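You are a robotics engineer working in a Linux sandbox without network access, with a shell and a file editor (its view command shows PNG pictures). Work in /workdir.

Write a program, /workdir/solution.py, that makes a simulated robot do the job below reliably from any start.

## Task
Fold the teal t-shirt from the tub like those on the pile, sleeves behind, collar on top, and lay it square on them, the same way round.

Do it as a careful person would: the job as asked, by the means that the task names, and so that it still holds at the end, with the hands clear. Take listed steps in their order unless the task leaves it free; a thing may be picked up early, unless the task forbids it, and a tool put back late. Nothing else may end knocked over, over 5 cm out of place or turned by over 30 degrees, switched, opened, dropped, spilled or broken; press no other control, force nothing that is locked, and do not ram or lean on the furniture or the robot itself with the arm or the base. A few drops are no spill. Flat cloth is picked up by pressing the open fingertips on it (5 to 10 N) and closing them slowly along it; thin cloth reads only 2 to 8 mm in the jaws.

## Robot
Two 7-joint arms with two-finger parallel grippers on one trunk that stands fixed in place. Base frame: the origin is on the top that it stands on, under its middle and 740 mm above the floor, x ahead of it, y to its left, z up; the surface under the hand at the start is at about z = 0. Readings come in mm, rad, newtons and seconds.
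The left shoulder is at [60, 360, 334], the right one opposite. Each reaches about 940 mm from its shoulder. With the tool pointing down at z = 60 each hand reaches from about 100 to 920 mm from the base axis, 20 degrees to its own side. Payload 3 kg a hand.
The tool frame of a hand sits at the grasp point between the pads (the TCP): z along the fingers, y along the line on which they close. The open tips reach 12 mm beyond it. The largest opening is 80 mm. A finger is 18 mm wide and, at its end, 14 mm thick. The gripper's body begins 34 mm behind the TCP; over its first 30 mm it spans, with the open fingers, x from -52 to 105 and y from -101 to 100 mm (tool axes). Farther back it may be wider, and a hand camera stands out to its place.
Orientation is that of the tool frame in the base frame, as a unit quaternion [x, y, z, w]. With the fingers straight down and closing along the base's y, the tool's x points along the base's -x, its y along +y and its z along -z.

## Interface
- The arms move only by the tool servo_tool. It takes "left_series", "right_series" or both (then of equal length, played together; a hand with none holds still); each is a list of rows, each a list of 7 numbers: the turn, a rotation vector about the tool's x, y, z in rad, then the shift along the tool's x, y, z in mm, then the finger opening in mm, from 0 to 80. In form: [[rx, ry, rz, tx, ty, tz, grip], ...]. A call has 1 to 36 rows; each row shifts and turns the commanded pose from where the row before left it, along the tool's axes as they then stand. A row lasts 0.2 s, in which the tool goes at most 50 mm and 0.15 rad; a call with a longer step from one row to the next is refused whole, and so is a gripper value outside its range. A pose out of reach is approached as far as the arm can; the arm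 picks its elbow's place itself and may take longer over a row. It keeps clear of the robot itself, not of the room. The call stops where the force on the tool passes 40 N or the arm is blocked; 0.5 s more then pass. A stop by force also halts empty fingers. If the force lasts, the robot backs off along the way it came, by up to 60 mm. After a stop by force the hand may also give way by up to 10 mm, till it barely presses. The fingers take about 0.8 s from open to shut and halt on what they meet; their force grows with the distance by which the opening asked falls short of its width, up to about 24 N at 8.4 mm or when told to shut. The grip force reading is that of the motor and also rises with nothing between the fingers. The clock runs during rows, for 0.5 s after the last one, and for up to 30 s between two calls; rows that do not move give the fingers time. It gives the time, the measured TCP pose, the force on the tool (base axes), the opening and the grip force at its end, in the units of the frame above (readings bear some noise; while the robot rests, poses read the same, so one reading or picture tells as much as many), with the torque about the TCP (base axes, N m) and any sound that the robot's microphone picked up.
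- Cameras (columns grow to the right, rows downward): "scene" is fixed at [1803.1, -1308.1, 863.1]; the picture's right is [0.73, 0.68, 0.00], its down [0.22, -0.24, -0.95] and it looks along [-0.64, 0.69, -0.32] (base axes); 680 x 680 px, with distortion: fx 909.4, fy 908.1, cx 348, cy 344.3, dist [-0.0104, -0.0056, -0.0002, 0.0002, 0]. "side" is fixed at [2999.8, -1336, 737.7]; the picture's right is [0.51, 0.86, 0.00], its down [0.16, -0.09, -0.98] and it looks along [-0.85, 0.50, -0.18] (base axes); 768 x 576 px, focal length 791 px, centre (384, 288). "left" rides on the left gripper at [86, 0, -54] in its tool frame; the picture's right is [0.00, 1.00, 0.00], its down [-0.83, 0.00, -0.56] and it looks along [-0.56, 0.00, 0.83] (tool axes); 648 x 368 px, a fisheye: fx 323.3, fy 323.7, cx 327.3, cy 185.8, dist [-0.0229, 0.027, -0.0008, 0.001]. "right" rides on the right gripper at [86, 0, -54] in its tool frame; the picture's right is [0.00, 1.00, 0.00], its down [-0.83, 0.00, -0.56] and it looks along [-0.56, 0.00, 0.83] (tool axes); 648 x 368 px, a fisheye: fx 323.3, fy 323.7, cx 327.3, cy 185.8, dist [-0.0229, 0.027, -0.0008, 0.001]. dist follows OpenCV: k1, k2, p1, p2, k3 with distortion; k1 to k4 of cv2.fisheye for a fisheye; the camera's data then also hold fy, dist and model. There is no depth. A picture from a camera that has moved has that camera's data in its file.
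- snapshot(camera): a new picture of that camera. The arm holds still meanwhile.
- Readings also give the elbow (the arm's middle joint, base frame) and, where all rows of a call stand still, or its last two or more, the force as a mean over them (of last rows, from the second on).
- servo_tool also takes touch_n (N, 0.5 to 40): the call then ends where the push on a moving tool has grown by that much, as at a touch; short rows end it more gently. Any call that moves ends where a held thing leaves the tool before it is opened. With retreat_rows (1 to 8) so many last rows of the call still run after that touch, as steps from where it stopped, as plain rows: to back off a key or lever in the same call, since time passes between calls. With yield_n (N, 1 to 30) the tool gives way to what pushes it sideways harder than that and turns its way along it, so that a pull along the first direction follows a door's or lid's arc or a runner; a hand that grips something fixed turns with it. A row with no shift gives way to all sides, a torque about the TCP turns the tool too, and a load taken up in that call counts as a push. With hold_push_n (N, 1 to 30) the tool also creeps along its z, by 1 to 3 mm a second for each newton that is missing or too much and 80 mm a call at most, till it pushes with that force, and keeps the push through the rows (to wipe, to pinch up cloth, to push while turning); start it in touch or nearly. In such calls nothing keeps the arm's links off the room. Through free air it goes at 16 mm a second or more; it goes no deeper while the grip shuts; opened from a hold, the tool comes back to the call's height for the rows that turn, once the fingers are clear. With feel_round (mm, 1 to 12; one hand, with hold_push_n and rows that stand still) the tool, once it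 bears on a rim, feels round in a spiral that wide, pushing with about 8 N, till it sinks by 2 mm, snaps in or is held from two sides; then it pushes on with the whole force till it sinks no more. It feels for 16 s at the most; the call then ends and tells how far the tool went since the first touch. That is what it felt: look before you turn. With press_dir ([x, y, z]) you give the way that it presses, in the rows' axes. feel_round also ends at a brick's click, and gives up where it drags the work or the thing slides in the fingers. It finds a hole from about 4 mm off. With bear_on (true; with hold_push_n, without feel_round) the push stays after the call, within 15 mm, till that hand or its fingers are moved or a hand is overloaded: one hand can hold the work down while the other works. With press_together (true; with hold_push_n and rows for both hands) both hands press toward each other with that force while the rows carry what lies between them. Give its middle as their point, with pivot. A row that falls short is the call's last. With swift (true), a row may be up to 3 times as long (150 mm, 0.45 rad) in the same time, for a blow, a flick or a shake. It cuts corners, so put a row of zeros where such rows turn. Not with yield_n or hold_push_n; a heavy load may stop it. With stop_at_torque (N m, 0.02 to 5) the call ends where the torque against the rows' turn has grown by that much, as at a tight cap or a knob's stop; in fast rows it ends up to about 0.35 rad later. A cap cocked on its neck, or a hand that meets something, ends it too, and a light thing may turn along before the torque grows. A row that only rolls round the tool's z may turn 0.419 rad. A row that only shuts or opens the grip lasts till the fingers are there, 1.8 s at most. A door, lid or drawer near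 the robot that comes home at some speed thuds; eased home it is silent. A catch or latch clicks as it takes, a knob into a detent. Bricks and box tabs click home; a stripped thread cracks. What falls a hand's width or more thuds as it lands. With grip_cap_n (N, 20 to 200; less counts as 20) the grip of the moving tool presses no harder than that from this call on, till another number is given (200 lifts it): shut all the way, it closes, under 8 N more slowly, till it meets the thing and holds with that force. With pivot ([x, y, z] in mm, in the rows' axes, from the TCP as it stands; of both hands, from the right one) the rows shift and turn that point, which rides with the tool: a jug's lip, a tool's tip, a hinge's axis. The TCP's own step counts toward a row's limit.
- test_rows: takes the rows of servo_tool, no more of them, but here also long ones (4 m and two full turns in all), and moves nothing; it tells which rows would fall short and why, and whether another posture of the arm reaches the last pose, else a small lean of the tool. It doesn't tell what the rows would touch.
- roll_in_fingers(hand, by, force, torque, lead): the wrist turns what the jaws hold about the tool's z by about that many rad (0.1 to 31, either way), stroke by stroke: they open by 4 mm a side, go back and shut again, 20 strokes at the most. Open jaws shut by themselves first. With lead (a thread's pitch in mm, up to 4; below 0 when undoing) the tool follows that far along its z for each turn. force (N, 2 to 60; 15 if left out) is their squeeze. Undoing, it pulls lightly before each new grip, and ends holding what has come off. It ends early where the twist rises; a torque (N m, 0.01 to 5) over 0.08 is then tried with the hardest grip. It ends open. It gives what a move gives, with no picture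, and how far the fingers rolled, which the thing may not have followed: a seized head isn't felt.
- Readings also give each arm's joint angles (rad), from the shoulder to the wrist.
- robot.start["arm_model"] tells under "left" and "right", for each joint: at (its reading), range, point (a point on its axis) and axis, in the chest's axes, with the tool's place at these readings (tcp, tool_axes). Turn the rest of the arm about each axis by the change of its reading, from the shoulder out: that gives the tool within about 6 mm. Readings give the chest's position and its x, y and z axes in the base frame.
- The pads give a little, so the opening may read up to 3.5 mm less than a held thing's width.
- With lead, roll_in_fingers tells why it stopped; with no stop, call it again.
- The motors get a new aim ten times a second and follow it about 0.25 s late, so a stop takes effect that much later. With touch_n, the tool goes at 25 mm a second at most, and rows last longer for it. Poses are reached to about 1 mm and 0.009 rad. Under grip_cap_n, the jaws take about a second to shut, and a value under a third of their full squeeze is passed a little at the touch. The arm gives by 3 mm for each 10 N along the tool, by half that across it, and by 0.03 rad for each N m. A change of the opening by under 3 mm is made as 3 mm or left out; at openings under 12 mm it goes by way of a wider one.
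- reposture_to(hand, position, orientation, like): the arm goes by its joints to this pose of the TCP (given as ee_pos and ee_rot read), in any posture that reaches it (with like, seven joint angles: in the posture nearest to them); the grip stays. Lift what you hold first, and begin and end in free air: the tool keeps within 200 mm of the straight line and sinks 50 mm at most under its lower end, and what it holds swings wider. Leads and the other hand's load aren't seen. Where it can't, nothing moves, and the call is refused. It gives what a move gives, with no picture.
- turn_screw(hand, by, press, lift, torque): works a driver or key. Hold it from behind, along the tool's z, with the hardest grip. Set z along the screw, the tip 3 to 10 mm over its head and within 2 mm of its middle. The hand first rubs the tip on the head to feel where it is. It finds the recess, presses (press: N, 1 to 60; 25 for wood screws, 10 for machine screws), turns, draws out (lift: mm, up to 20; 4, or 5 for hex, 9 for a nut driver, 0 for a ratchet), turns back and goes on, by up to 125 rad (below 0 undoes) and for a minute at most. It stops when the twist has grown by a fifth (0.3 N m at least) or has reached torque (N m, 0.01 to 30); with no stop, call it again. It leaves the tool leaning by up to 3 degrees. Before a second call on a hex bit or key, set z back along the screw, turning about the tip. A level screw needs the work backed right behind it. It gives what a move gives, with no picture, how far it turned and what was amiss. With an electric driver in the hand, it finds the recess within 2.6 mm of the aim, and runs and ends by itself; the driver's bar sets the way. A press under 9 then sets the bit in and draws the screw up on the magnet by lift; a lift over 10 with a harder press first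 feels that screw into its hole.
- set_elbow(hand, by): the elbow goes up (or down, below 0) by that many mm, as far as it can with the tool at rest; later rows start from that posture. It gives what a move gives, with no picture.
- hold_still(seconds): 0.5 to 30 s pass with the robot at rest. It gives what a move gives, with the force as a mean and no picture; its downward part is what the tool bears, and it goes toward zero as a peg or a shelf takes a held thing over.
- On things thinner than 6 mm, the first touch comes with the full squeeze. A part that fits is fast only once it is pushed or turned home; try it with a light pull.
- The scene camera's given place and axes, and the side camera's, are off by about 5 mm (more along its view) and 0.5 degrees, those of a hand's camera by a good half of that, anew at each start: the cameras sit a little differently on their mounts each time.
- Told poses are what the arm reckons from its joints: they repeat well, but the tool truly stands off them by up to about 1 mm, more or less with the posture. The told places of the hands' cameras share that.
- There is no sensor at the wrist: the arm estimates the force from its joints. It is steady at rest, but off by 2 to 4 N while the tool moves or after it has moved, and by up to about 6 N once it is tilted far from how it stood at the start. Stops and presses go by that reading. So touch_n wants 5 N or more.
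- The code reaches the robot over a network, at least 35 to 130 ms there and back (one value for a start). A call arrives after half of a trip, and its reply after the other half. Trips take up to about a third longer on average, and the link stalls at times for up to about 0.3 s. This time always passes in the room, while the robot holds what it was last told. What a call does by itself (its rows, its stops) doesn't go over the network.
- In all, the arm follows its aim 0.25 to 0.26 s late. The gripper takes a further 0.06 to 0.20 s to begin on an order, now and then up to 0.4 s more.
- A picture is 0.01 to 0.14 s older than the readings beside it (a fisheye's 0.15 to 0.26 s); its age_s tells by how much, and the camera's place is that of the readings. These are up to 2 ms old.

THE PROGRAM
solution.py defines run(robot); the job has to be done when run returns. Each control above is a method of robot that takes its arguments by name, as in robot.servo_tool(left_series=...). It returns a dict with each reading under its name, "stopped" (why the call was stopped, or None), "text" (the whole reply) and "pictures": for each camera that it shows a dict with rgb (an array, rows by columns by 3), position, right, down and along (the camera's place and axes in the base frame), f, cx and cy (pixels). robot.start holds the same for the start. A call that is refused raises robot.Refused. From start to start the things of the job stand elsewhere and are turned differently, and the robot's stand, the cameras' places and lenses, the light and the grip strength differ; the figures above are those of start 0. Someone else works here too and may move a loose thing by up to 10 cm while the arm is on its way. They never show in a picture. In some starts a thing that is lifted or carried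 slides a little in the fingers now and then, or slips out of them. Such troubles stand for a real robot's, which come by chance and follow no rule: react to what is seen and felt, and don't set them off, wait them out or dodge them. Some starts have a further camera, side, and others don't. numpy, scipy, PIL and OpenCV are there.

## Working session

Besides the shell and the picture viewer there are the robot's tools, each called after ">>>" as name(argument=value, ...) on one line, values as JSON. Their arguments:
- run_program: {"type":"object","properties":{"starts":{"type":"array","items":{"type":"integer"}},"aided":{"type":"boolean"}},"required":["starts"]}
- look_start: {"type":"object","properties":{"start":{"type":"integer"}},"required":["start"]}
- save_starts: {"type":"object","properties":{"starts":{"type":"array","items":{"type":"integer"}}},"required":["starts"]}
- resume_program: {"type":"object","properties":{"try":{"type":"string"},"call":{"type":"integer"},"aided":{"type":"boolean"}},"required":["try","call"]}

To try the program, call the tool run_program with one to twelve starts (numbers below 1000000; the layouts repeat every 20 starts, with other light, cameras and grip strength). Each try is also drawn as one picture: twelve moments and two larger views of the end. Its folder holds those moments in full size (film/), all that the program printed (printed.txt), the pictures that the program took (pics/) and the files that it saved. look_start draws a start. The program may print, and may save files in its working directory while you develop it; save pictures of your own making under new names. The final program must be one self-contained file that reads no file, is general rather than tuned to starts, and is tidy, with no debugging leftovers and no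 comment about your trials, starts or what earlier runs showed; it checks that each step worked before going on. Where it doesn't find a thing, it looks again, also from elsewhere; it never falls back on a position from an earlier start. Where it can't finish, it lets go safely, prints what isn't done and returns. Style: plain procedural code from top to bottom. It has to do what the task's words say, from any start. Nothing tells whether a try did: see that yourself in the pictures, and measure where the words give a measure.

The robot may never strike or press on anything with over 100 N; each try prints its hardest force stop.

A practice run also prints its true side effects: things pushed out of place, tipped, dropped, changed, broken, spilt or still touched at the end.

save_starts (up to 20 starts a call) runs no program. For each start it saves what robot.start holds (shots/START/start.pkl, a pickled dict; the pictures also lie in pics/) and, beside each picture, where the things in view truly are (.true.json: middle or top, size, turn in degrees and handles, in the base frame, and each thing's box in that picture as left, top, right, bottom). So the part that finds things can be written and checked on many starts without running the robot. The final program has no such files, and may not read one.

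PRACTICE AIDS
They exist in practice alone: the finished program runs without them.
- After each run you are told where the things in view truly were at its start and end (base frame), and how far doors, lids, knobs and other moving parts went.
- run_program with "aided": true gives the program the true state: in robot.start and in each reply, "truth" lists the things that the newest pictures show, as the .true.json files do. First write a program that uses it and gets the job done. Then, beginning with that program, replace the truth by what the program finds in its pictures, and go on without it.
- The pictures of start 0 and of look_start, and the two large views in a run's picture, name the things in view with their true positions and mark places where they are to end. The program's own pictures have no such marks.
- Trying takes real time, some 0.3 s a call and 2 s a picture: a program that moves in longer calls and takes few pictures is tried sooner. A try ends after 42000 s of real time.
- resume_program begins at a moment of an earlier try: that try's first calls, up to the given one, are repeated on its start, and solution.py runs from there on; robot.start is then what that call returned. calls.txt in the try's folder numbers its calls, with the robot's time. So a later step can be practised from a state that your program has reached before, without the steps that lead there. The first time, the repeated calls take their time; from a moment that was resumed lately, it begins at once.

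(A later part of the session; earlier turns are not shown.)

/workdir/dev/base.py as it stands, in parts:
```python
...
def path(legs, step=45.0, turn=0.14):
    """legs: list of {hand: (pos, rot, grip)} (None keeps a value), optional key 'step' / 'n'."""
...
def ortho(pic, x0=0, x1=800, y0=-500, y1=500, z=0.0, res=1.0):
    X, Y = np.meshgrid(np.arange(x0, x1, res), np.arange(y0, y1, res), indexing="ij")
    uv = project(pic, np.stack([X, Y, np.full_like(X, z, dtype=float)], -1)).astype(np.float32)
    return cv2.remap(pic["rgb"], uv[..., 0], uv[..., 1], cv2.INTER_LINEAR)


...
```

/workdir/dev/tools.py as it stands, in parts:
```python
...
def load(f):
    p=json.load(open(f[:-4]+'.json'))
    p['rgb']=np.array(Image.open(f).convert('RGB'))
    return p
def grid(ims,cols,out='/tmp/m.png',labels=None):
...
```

```bash
cd /workdir && cat dev/e4.py && cat dev/mock.py && cat dev/tools.py && cat dev/mont.py
```

```text
SIDE = {"left": 1, "right": -1}


def pinch(spots, w=44, mode="push", depth=12.5):
    go({h: ([*xy, 140], ori(yaw), w) for h, (xy, yaw) in spots.items()}, {h: ([*xy, 35],) for h, (xy, yaw) in spots.items()},
       {h: ([*xy, 19 if mode == "push" else depth],) for h, (xy, yaw) in spots.items()} | {"n": 2})
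    brief("above")
    if mode == "push":
        rows = [[0, 0, 0, 0, 0, 0, w]] * 3 + [[0, 0, 0, 0.2 * (-1) ** i, 0, 0, g] for i, g in enumerate([36, 28, 20, 12, 0, 0, 0, 0])]
        try:
            note(S["robot"].servo_tool(**{h + "_series": rows for h in spots}, hold_push_n=7))
        except S["robot"].Refused as e:
            print("refused", e)
            for h in spots:
                note(S["robot"].servo_tool(**{h + "_series": rows}, hold_push_n=7))
    else:
        rows = [[0, 0, 0, 0.2 * (-1) ** i, 0, 0, g] for i, g in enumerate([36, 28, 20, 12, 0, 0, 0, 0])]
        note(S["robot"].servo_tool(**{h + "_series": rows for h in spots}))
    for h in spots:
        S["grip"][h] = 0
    brief("closed")


def pair(x, y, z, half, n=1, step=45):
    return {h: ([x, y + SIDE[h] * half, z], ori(-90 * SIDE[h])) for h in HANDS} | {"n": n, "step": step}


def look(x=470, y=30):
    go({h: (S[h][0] + [0, 0, 100],) for h in HANDS}, {"left": cam_pose([x, y, 650]), "right": ([400, -380, 350], ori(90))})
    brief("look")
    tsnap("left")
    return shirt_truth()


def stretch(x, y, z, half, most):
    go(pair(x, y, z, half))
    brief("up")
    go(pair(x, y, z, most, step=5), touch_n=5)
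    brief("taut")
    return (S["left"][0][1] - S["right"][0][1]) / 2 - 4


def shake(x, y, z, half, kind):
    if kind == 1:
        go(*[pair(x, y, z + dz, half, step=140) for dz in (100, 100, -30, -30, 100, 100, -30, -30, 0)], swift=True)
    if kind == 2:
        go(*[pair(x + dx, y, z, half, step=140) for dx in (80, 80, -50, -80, -80, 50, 80, 80, -50, -80, -80, 0)], swift=True)
    brief("shaken")


def lay(y, half, L, kind, xe=250):
    if kind == 0:
        go(pair(690, y, L + 10, half), pair(xe + 90, y, 70, half, step=35), pair(xe, y, 22, half, step=30))
    if kind == 1:
        go(pair(800, y, L + 30, half), pair(800, y, 70, half), pair(xe + 60, y, 50, half, step=40), pair(xe, y, 22, half, step=30))
    if kind == 2:
        z = L + 30
        go(pair(380, y, z, half))
        go(*[pair(x, y, zz, half, step=149) for x, zz in ((500, z), (640, z + 20), (700, z - 20), (680, z - 160), (600, z - 280), (500, 80))], pair(xe + 60, y, 50, half, step=50), pair(xe, y, 22, half, step=30), swift=True)
    brief("laid")
    go({h: (None, None, 40) for h in HANDS})
    brief("open")


def run(robot):
    begin(robot)
    v = variant()
    lay_kind, shake_kind, mode = v % 3, (v // 3) % 3, "push" if v % 2 else "pos"
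    print("VARIANT", v, "lay", lay_kind, "shake", shake_kind, mode)
    t = shirt_truth()
    a, b = np.array(t["own_corners"][2][:2]), np.array(t["own_corners"][3][:2])
    d = (b - a) / np.linalg.norm(b - a)
    yaw = np.degrees(np.arctan2(d[1], d[0])) + 70
    go({"left": ([480, 420, 330],)})
    pinch({"right": (a + 3 * d, yaw)}, mode="push")
    go({"right": (S["right"][0] + [0, 0, 40],)}, {"right": ([*(a + [-70, -130]), 70], ori(90)), "left": cam_pose([500, 200, 450])})
    tsnap("left")
    t = shirt_truth()
    b = np.array(t["own_corners"][3][:2])
    pinch({"left": (b - 8 * d, -90)}, mode="push")
    go({"left": (S["left"][0] + [0, 0, 60],)})
    half = stretch(520, 30, 400, 170, 260)
    tsnap("scene")
    shake(520, 30, 400, half, shake_kind)
    tsnap("scene")
    lay(30, half, 330, lay_kind, 300)
    t = look()
    c = np.array(t["own_corners"])[:, :2]
    hem = c[:2] if c[0, 1] > c[1, 1] else c[1::-1]
    u = (hem[0] - hem[1]) / np.linalg.norm(hem[0] - hem[1])
    n = np.array([-u[1], u[0]])
    if n @ (np.array(t["centre"][:2]) - hem[0]) < 0:
        n = -n
    if np.linalg.norm(hem[0] - hem[1]) < 200:
        print("hem too short")
        return
    ang = np.degrees(np.arctan2(u[1], u[0])) - 90
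    go({"left": ([*hem[0], 300], ori(-90)), "right": ([*hem[1], 300], ori(90))})
    pinch({"left": (hem[0] - 14 * u + 10 * n, ang - 90), "right": (hem[1] + 14 * u + 10 * n, ang + 90)}, mode=mode)
    snap("left"); snap("right")
    go({h: (S[h][0] + [0, 0, 50],) for h in HANDS})
    half = stretch(520, 30, 500, 115, 170)
    shake(520, 30, 500, half, shake_kind)
    tsnap("scene")
    lay(30, half, 450, lay_kind, 220)
    look()
"""Kinematic stand-in for the robot: catches crashes and over-long rows before a slow run."""
import pickle,json,sys,numpy as np,importlib.util
from scipy.spatial.transform import Rotation as Rot
class Refused(Exception): pass
class Mock:
    Refused=Refused
    def __init__(s,n,truth=None):
        s.start=pickle.load(open(f'/workdir/shots/{n}/start.pkl','rb'))
        s.start['truth']=json.load(open(f'/workdir/shots/{n}/pics/000_scene.true.json'))['things']
        s.st={k:v for k,v in s.start.items() if k!='pictures'}; s.hook=None
    def servo_tool(s,left_series=None,right_series=None,swift=False,**kw):
        k=3 if swift else 1
        if left_series and right_series: assert len(left_series)==len(right_series)
        for h,rows in (('left',left_series),('right',right_series)):
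            if not rows: continue
            assert 1<=len(rows)<=36
            json.dumps(rows)
            p=np.array(s.st[h+'_ee_pos'],float); r=Rot.from_quat(s.st[h+'_ee_rot'])
            for w in rows:
                assert np.linalg.norm(w[3:6])<=50*k and np.linalg.norm(w[:3])<=(0.419 if abs(w[0])+abs(w[1])<1e-9 and k==1 else 0.15*k) and 0<=w[6]<=80,w
                p=p+r.apply(w[3:6]); r=r*Rot.from_rotvec(w[:3])
            s.st[h+'_ee_pos']=p.round(1).tolist(); s.st[h+'_ee_rot']=r.as_quat().tolist(); s.st[h+'_grip_width']=max(rows[-1][6],2.5)
        s.st['time_s']+=0.5+0.2*len(left_series or right_series)
        return dict(s.st,pictures={})
    def snapshot(s,camera):
        if s.hook: return s.hook(s,camera)
        return dict(s.st,pictures={camera:s.start['pictures'][camera]})
if __name__=='__main__':
    for i in range(int(sys.argv[2])):
        sp=importlib.util.spec_from_file_location('sol','/workdir/solution.py'); m=importlib.util.module_from_spec(sp); sp.loader.exec_module(m)
        r=Mock(int(sys.argv[1]))
        def hook(s,c):
            if s.st['time_s']>25: s.st['truth']=[dict(name='teal t-shirt',centre=[450,30,3],own_corners=[[600,170,1],[600,-110,1],[300,250,1],[300,-190,1]],neck=[250,30,1])]
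            return dict(s.st,pictures={c:s.start['pictures'][c]})
        r.hook=hook
        m.run(r)
import json,glob,sys
import numpy as np, cv2
from PIL import Image
sys.path.insert(0,'/workdir/dev')
from base import project, ortho
def load(f):
    p=json.load(open(f[:-4]+'.json'))
    p['rgb']=np.array(Image.open(f).convert('RGB'))
    return p
def grid(ims,cols,out='/tmp/m.png',labels=None):
    h=max(i.shape[0] for i in ims);w=max(i.shape[1] for i in ims)
    W=np.zeros((h*((len(ims)+cols-1)//cols),w*cols,3),np.uint8)
    for k,i in enumerate(ims):
        i=np.ascontiguousarray(i)
        if labels: cv2.putText(i,str(labels[k]),(3,14),0,0.5,(255,255,0),1,cv2.LINE_AA)
        W[(k//cols)*h:(k//cols)*h+i.shape[0],(k%cols)*w:(k%cols)*w+i.shape[1]]=i
    Image.fromarray(W).save(out)
import sys,glob
from PIL import Image, ImageDraw
def mont(files,cols,scale=1.0,out='/tmp/m.png'):
    ims=[Image.open(f).convert('RGB') for f in files]
    w=int(max(i.width for i in ims)*scale);h=int(max(i.height for i in ims)*scale)
    W=Image.new('RGB',(w*cols,h*((len(ims)+cols-1)//cols)))
    for k,(i,f) in enumerate(zip(ims,files)):
        i=i.resize((int(i.width*scale),int(i.height*scale)),Image.LANCZOS)
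        ImageDraw.Draw(i).text((3,3),f.split('/')[-1],fill=(255,255,0))
        W.paste(i,((k%cols)*w,(k//cols)*h))
    W.save(out)
if __name__=='__main__':
    mont(sys.argv[3:],int(sys.argv[1]),float(sys.argv[2]))
```

View /workdir/start0/pics/000_scene.png

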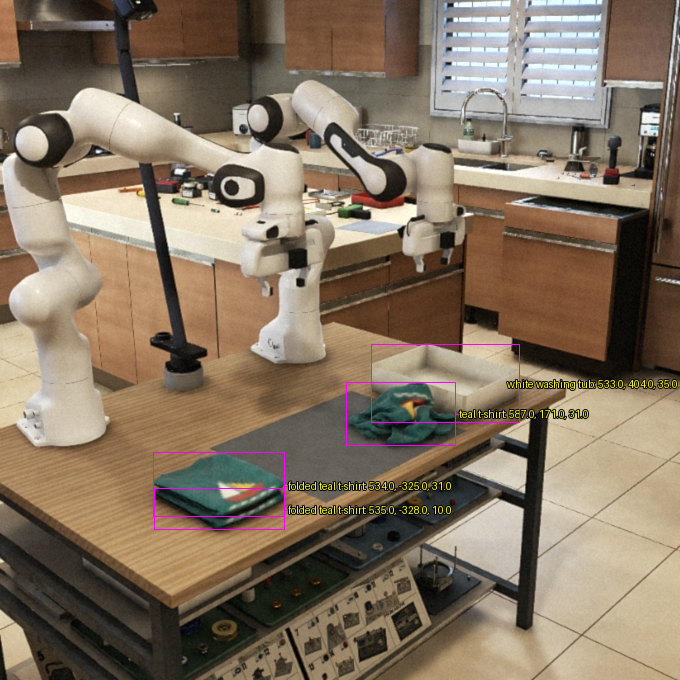

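```bash
cd /workdir && ls runs/005_start1 runs/005_start1/pics runs/005_start1/film; cat shots/0/pics/000_scene.true.json | head -c 3000; for d in runs/005_*; do echo $d $(head -1 $d/printed.txt) $(ls $d/pics/*left.png | tr '\n' ' ' | sed 's#runs/[^ ]*/##g'); done
```

```text
runs/005_start1:
calls.txt
film
film.png
pics
printed.txt
solution.py

runs/005_start1/film:
00_0s.png
01_5s.png
02_12s.png
03_31s.png
04_31s.png
05_31s.png
06_37s.png
07_43s.png
08_51s.png
09_56s.png
10_62s.png
11_65s.png

runs/005_start1/pics:
000_left.json
000_left.png
000_right.json
000_right.png
000_scene.json
000_scene.png
000_side.json
000_side.png
007_left.json
007_left.png
015_scene.json
015_scene.png
016_scene.json
016_scene.png
022_left.json
022_left.png
028_left.json
028_left.png
029_right.json
029_right.png
034_scene.json
034_scene.png
040_left.json
040_left.png
{"time_s": 0.0, "things": [{"name": "teal t-shirt", "centre": [587.0, 171.0, 31.0], "corners": [[569.0, 260.0, 74.0], [480.0, 103.0, 2.0], [633.0, 76.0, 1.0], [669.0, 267.0, 19.0]], "top_z": 101.0, "own_corners": [[577.0, 204.0, 8.0], [569.0, 178.0, 1.0], [499.0, 116.0, 1.0], [688.0, 195.0, 2.0]], "lies_open": 0.21, "neck": [603.0, 127.0, 2.0], "box": [346, 382, 455, 445]}, {"name": "white washing tub", "centre": [533.0, 404.0, 35.0], "size": [230.0, 300.0, 70.0], "yaw": 89.0, "tilt": 0, "foot_top_z": [0.0, 70.0], "box": [371, 344, 519, 422]}, {"name": "folded teal t-shirt", "centre": [534.0, -325.0, 31.0], "size": [189.0, 229.0, 21.0], "yaw": 91.0, "tilt": 0, "foot_top_z": [21.0, 42.0], "box": [153, 452, 284, 516]}, {"name": "folded teal t-shirt", "centre": [535.0, -328.0, 10.0], "size": [189.0, 229.0, 21.0], "yaw": 89.0, "tilt": 0, "foot_top_z": [-2.0, 22.0], "box": [154, 488, 284, 529]}]}runs/005_start1 VARIANT 11 lay 2 shake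 0 push 000_left.png 007_left.png 022_left.png 028_left.png 040_left.png
runs/005_start10 VARIANT 10 lay 1 shake 0 pos 000_left.png 007_left.png 021_left.png 027_left.png 037_left.png
runs/005_start13 VARIANT 8 lay 2 shake 2 pos 000_left.png 006_left.png 023_left.png 029_left.png 042_left.png
runs/005_start15 VARIANT 5 lay 2 shake 1 push 000_left.png 006_left.png 023_left.png 029_left.png 042_left.png
runs/005_start18 VARIANT 3 lay 0 shake 1 push 000_left.png 006_left.png 022_left.png 028_left.png 040_left.png
runs/005_start21 VARIANT 1 lay 1 shake 0 push 000_left.png 006_left.png 021_left.png 027_left.png 038_left.png
runs/005_start30 VARIANT 4 lay 1 shake 1 pos 000_left.png 006_left.png 022_left.png 028_left.png 039_left.png
runs/005_start33 VARIANT 0 lay 0 shake 0 pos 000_left.png 006_left.png 021_left.png 027_left.png 038_left.png
runs/005_start35 VARIANT 6 lay 0 shake 2 pos 000_left.png 006_left.png 022_left.png 028_left.png 040_left.png
runs/005_start38 VARIANT 7 lay 1 shake 2 push 000_left.png 007_left.png 022_left.png 028_left.png 039_left.png
runs/005_start7 VARIANT 9 lay 0 shake 0 push 000_left.png 006_left.png 021_left.png 026_left.png 038_left.png
runs/005_start9 VARIANT 2 lay 2 shake 0 pos 000_left.png 007_left.png 023_left.png 029_left.png 041_left.png
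```

```bash
cd /workdir && cat > /tmp/v.py <<'E'
import sys; sys.path.insert(0,'dev')
from tools import *
ims=[];lab=[]
ims2=[]
for d in sorted(glob.glob('runs/005_*')):
    fs=sorted(glob.glob(d+'/pics/*left.png'))
    v=open(d+'/printed.txt').readline().strip()[8:]
    ims.append(ortho(load(fs[2]),150,800,-320,380,res=1.6)); ims2.append(ortho(load(fs[-1]),150,800,-320,380,res=1.6)); lab.append(d[9:]+' '+v)
grid(ims,4,'/tmp/a.png',lab); grid(ims2,4,'/tmp/b.png',lab)
E
python3 /tmp/v.py
```

```text
(no output)
```

View /tmp/a.png

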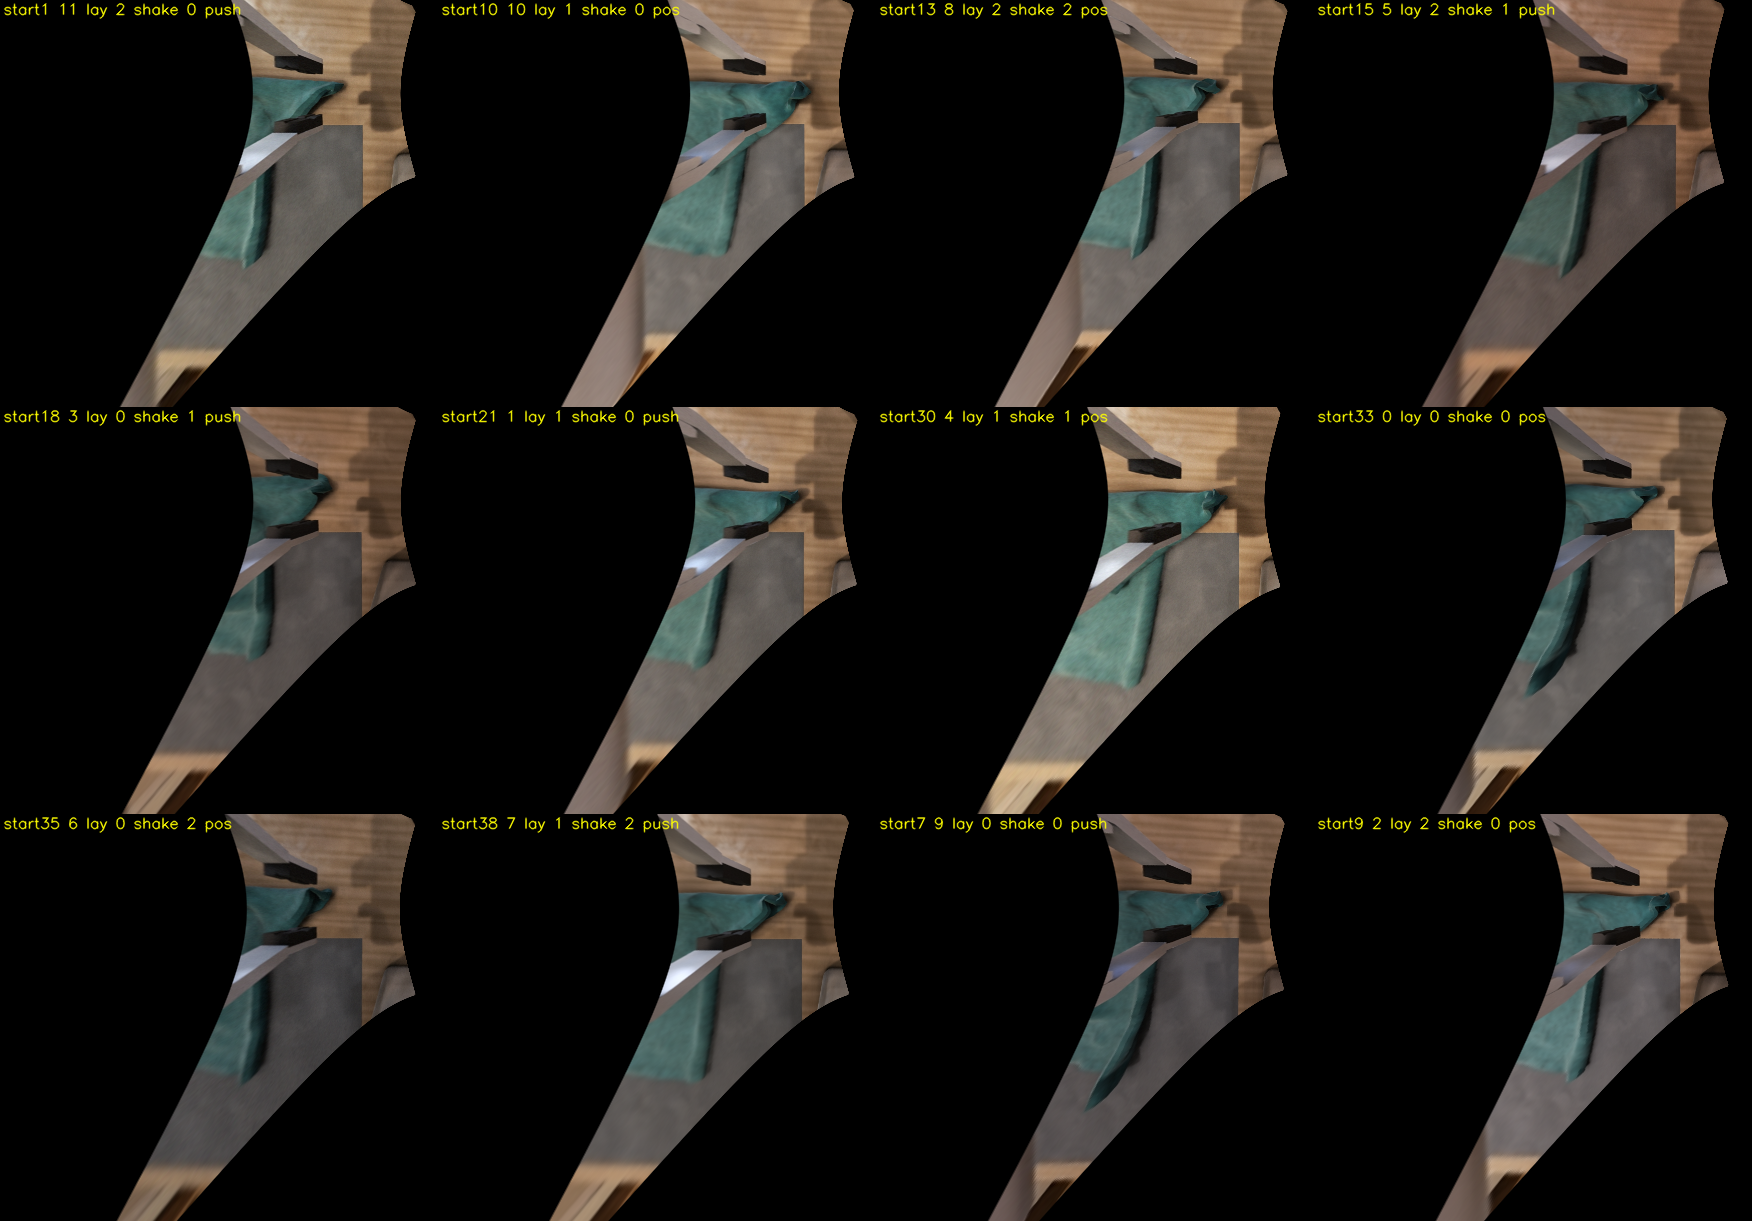

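View /tmp/b.png

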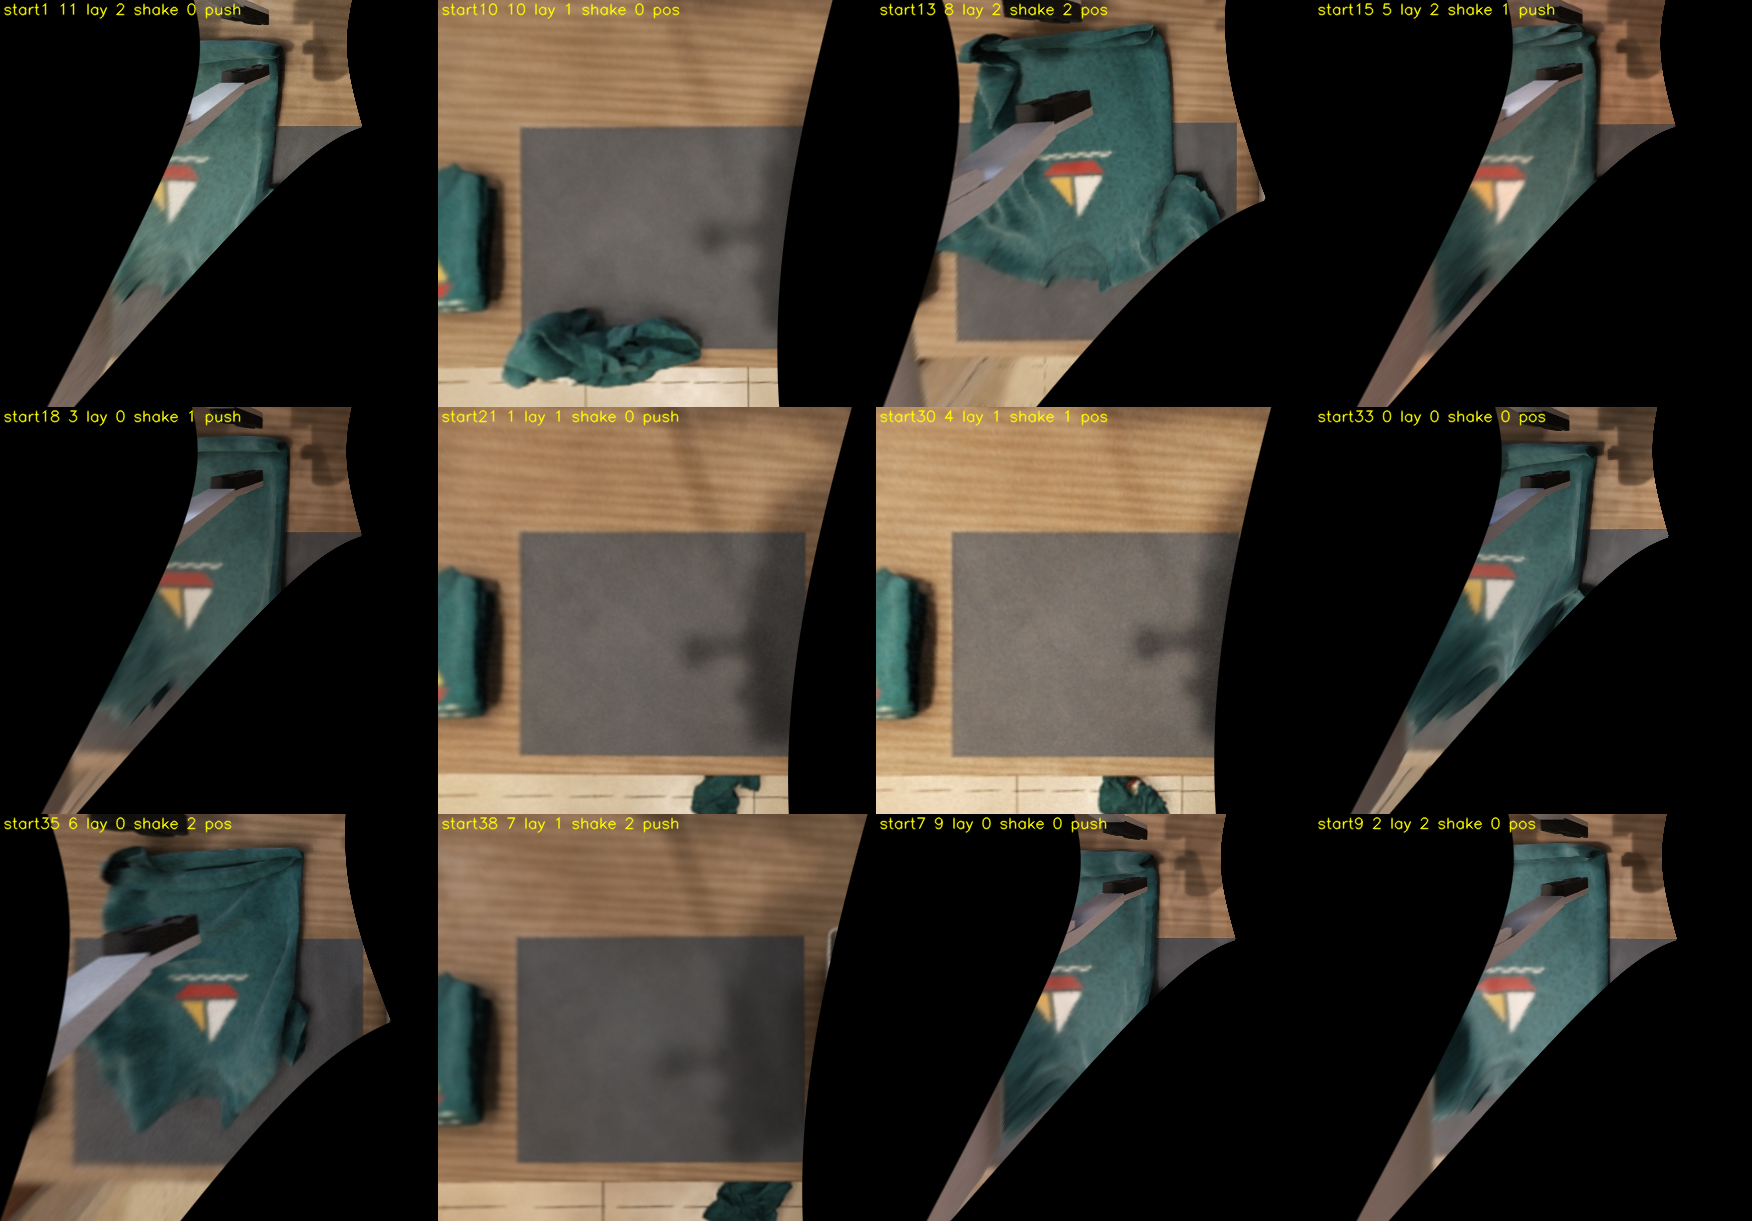

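```bash
cd /workdir && python3 dev/mont.py 5 0.56 $(for i in 0 2 3 4 5 6 8 11 12 14 16 17 19 7 9; do echo shots/$i/pics/000_left.png; done) && cp /tmp/m.png /tmp/a.png && python3 dev/mont.py 5 0.5 $(for i in 0 2 3 4 5 6 8 11 12 16; do echo shots/$i/pics/000_scene.png; done) && python3 - <<'E'
import pickle
s=pickle.load(open('/workdir/shots/0/start.pkl','rb'))
print(s['arm_model']['left'])
E
```

```text
{'at': [-0.15097, -0.37996, 0.00489, 2.48709, 0.00227, 1.03323, -0.14556], 'range': [[-2.86234, 2.86234], [-1.72788, 1.72788], [-2.86234, 2.86234], [0.10472, 3.03687], [-2.86234, 2.86234], [-0.57596, 3.12414], [-3.64774, 2.07694]], 'point': [[60.0, 360.0, 0.0], [60.0, 360.0, 0.0], [-55.9, 342.4, 293.5], [19.9, 353.5, 324.1], [388.2, 408.0, 198.8], [388.2, 408.0, 198.8], [475.3, 420.9, 91.9]], 'axis': [[0.0, 0.0, -1.0], [-0.1503, 0.9886, 0.0], [0.3667, 0.0558, -0.9287], [-0.1458, 0.9893, 0.0018], [-0.8503, -0.1263, 0.5109], [-0.1469, 0.9891, -0.0001], [-0.0013, -0.0001, 1.0]], 'slides': [False, False, False, False, False, False, False], 'tcp': [475.5, 421.0, -8.1], 'tool_axes': [[-1.0, -0.002, -0.0013], [-0.002, 1.0, 0.0001], [0.0013, 0.0001, -1.0]]}
```

View /tmp/a.png

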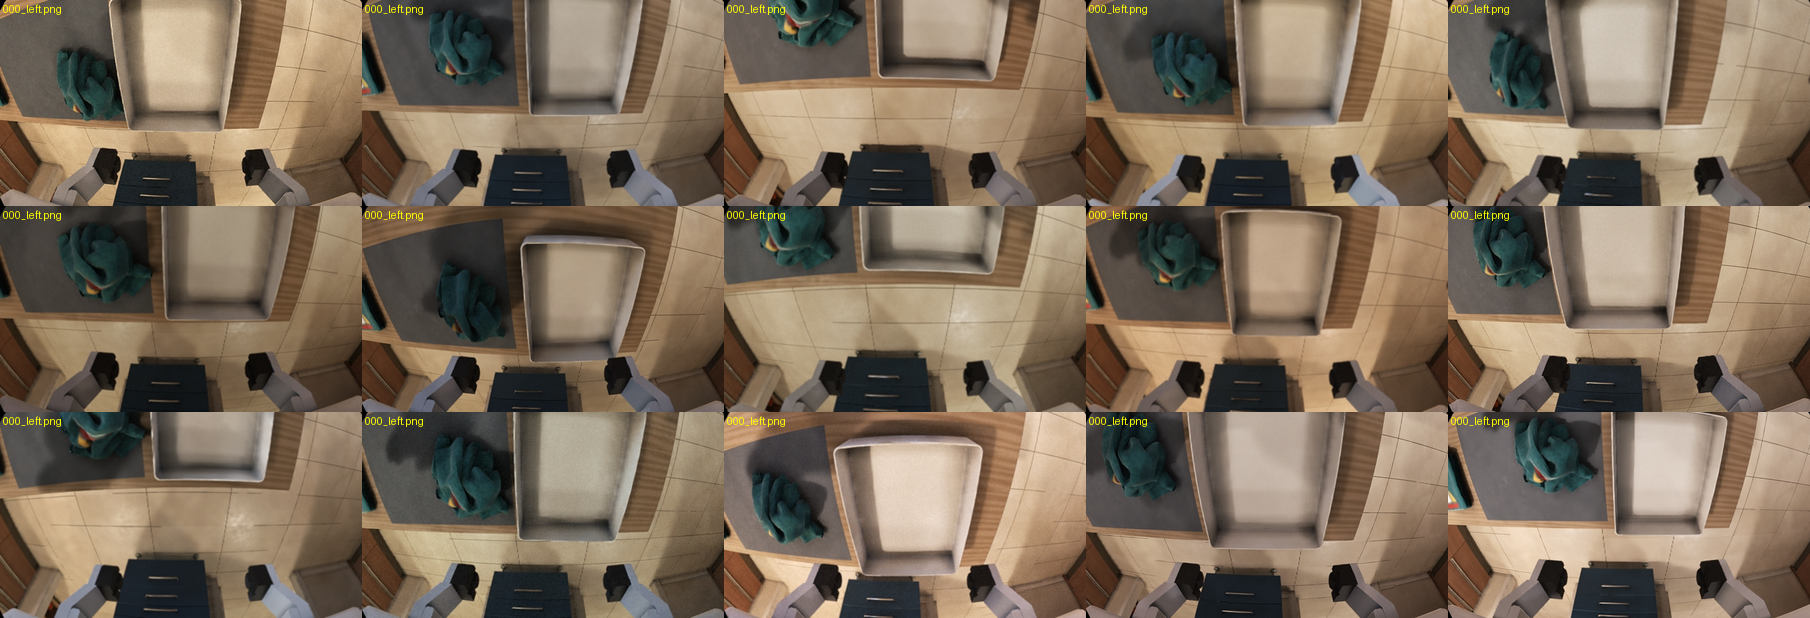

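View /tmp/m.png

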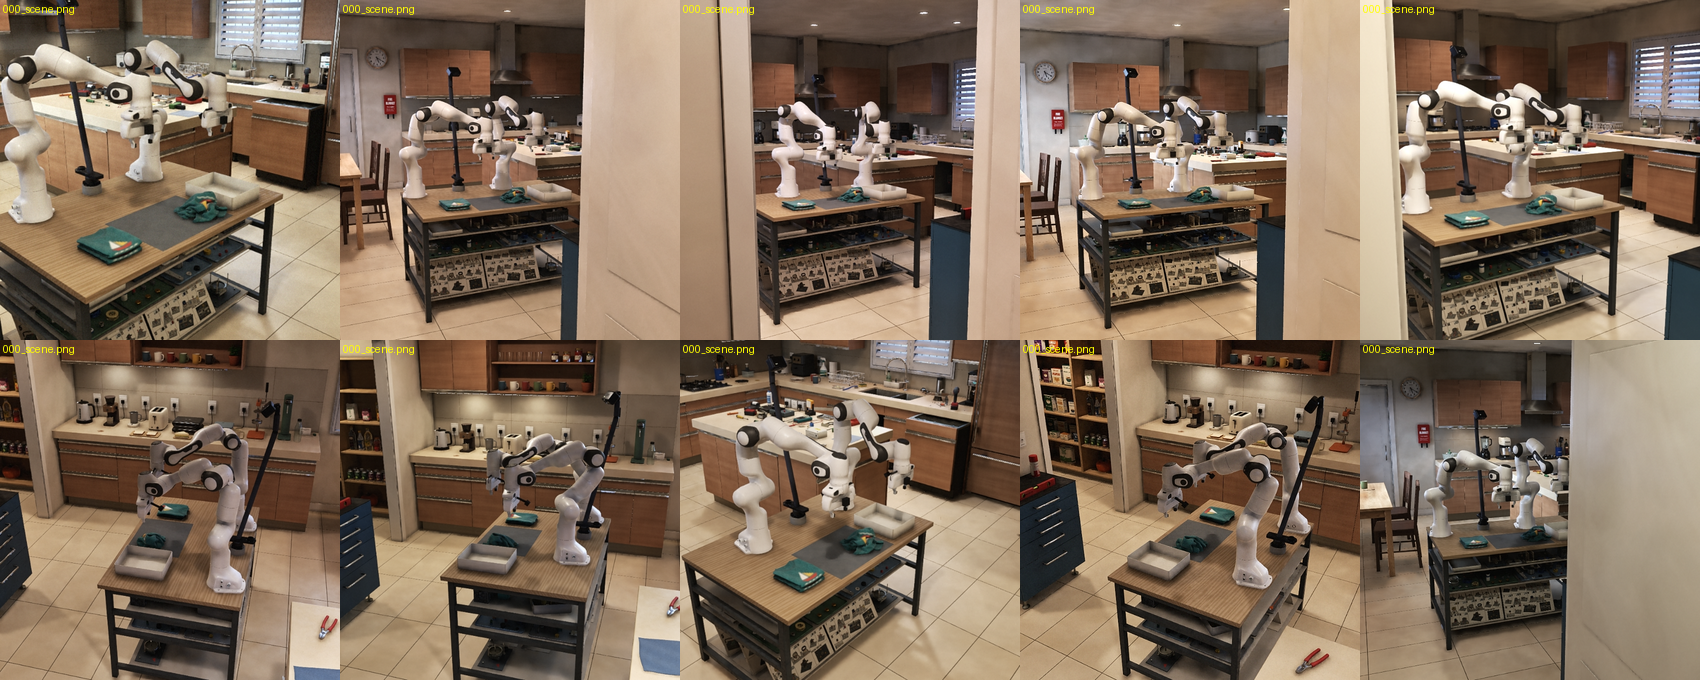

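```bash
cd /workdir && python3 - <<'E'
import pickle,json,numpy as np
s=pickle.load(open('/workdir/shots/0/start.pkl','rb'))
print(s['arm_model']['right']['range'], s['arm_model']['right']['axis'][0], s['arm_model']['right']['axis'][6])
for i in range(20):
    T=json.load(open(f'shots/{i}/pics/000_scene.true.json'))['things']
    sh=[t for t in T if t['name']=='teal t-shirt'][0]; p=[t for t in T if t['name'].startswith('folded')]; tub=[t for t in T if 'tub' in t['name']]
    p=max(p,key=lambda t:t['centre'][2])
    c=np.array(sh['own_corners'])[2:,:2]-p['centre'][:2]
    print(i,p['centre'],p['yaw'],'tub',(np.array(tub[0]['centre'][:2])-p['centre'][:2],tub[0]['yaw']) if tub else None,'N,F rel',c.tolist())
E
cat runs/005_start13/calls.txt | cut -c1-110 | head -50
```

```text
[[-2.86234, 2.86234], [-1.72788, 1.72788], [-2.86234, 2.86234], [0.10472, 3.03687], [-2.86234, 2.86234], [-0.57596, 3.12414], [-3.64774, 2.07694]] [0.0, 0.0, 1.0] [-0.0001, -0.0001, -1.0]
0 [534.0, -325.0, 31.0] 91.0 tub (array([ -1., 729.]), 89.0) N,F rel [[-35.0, 441.0], [154.0, 520.0]]
1 [534.0, -325.0, 31.0] 91.0 tub (array([  5., 756.]), 92.0) N,F rel [[-64.0, 440.0], [140.0, 451.0]]
2 [484.0, -175.0, 31.0] 91.0 tub (array([  6., 735.]), 90.0) N,F rel [[-89.0, 392.0], [95.0, 481.0]]
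3 [484.0, -475.0, 31.0] 91.0 tub (array([ -2., 731.]), 89.0) N,F rel [[-84.0, 383.0], [88.0, 494.0]]
4 [484.0, -175.0, 31.0] 91.0 tub (array([  6., 735.]), 90.0) N,F rel [[-48.0, 410.0], [125.0, 520.0]]
5 [434.0, -225.0, 31.0] 91.0 tub (array([  9., 728.]), 90.0) N,F rel [[-70.0, 451.0], [135.0, 452.0]]
6 [527.0, -419.0, 31.0] 91.0 tub (array([  2., 731.]), 90.0) N,F rel [[-21.0, 381.0], [123.0, 526.0]]
7 [534.0, -325.0, 31.0] 91.0 tub (array([ 13., 742.]), 90.0) N,F rel [[-129.0, 411.0], [67.0, 471.0]]
8 [484.0, -175.0, 31.0] 91.0 tub (array([  3., 745.]), 91.0) N,F rel [[-82.0, 446.0], [120.0, 479.0]]
9 [534.0, -325.0, 31.0] 91.0 tub (array([ 20., 728.]), 89.0) N,F rel [[-107.0, 382.0], [68.0, 488.0]]
10 [534.0, -325.0, 31.0] 91.0 tub (array([  6., 735.]), 90.0) N,F rel [[-117.0, 408.0], [82.0, 459.0]]
11 [434.0, -425.0, 31.0] 91.0 tub (array([ -3., 733.]), 89.0) N,F rel [[-48.0, 404.0], [148.0, 461.0]]
12 [534.0, -225.0, 31.0] 91.0 tub (array([ 18., 728.]), 89.0) N,F rel [[-106.0, 381.0], [46.0, 518.0]]
13 [534.0, -325.0, 31.0] 91.0 tub (array([ -1., 735.]), 90.0) N,F rel [[-137.0, 434.0], [63.0, 480.0]]
14 [484.0, -275.0, 31.0] 91.0 tub (array([ 14., 738.]), 90.0) N,F rel [[-109.0, 421.0], [81.0, 498.0]]
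15 [534.0, -325.0, 31.0] 91.0 tub (array([  6., 735.]), 90.0) N,F rel [[-75.0, 440.0], [124.0, 490.0]]
16 [384.0, -175.0, 31.0] 91.0 tub (array([  6., 735.]), 90.0) N,F rel [[-52.0, 408.0], [113.0, 528.0]]
17 [484.0, -175.0, 31.0] 91.0 tub (array([ 20., 721.]), 88.0) N,F rel [[-57.0, 435.0], [139.0, 495.0]]
18 [534.0, -325.0, 31.0] 91.0 tub (array([  9., 732.]), 89.0) N,F rel [[-149.0, 427.0], [53.0, 458.0]]
19 [484.0, -175.0, 31.0] 91.0 tub (array([ -4., 744.]), 91.0) N,F rel [[-94.0, 377.0], [95.0, 456.0]]
1 1.0 s servo_tool
2 4.9 s servo_tool
3 9.3 s servo_tool
4 11.4 s servo_tool
5 11.6 s snapshot
6 15.6 s servo_tool
7 23.4 s servo_tool
8 24.4 s servo_tool
9 26.8 s servo_tool
10 29.2 s servo_tool
11 29.3 s snapshot
12 32.5 s servo_tool
13 32.6 s snapshot
14 34.1 s servo_tool
15 37.3 s servo_tool
16 38.7 s servo_tool
17 39.7 s servo_tool
18 39.8 s snapshot
19 41.1 s servo_tool
20 45.0 s servo_tool
21 53.5 s servo_tool
22 53.6 s snapshot
23 53.8 s snapshot
24 54.8 s servo_tool
25 57.6 s servo_tool
26 59.4 s servo_tool
27 62.7 s servo_tool
28 62.8 s snapshot
29 64.3 s servo_tool
30 68.6 s servo_tool
31 69.8 s servo_tool
32 72.8 s servo_tool
33 72.9 s snapshot
```

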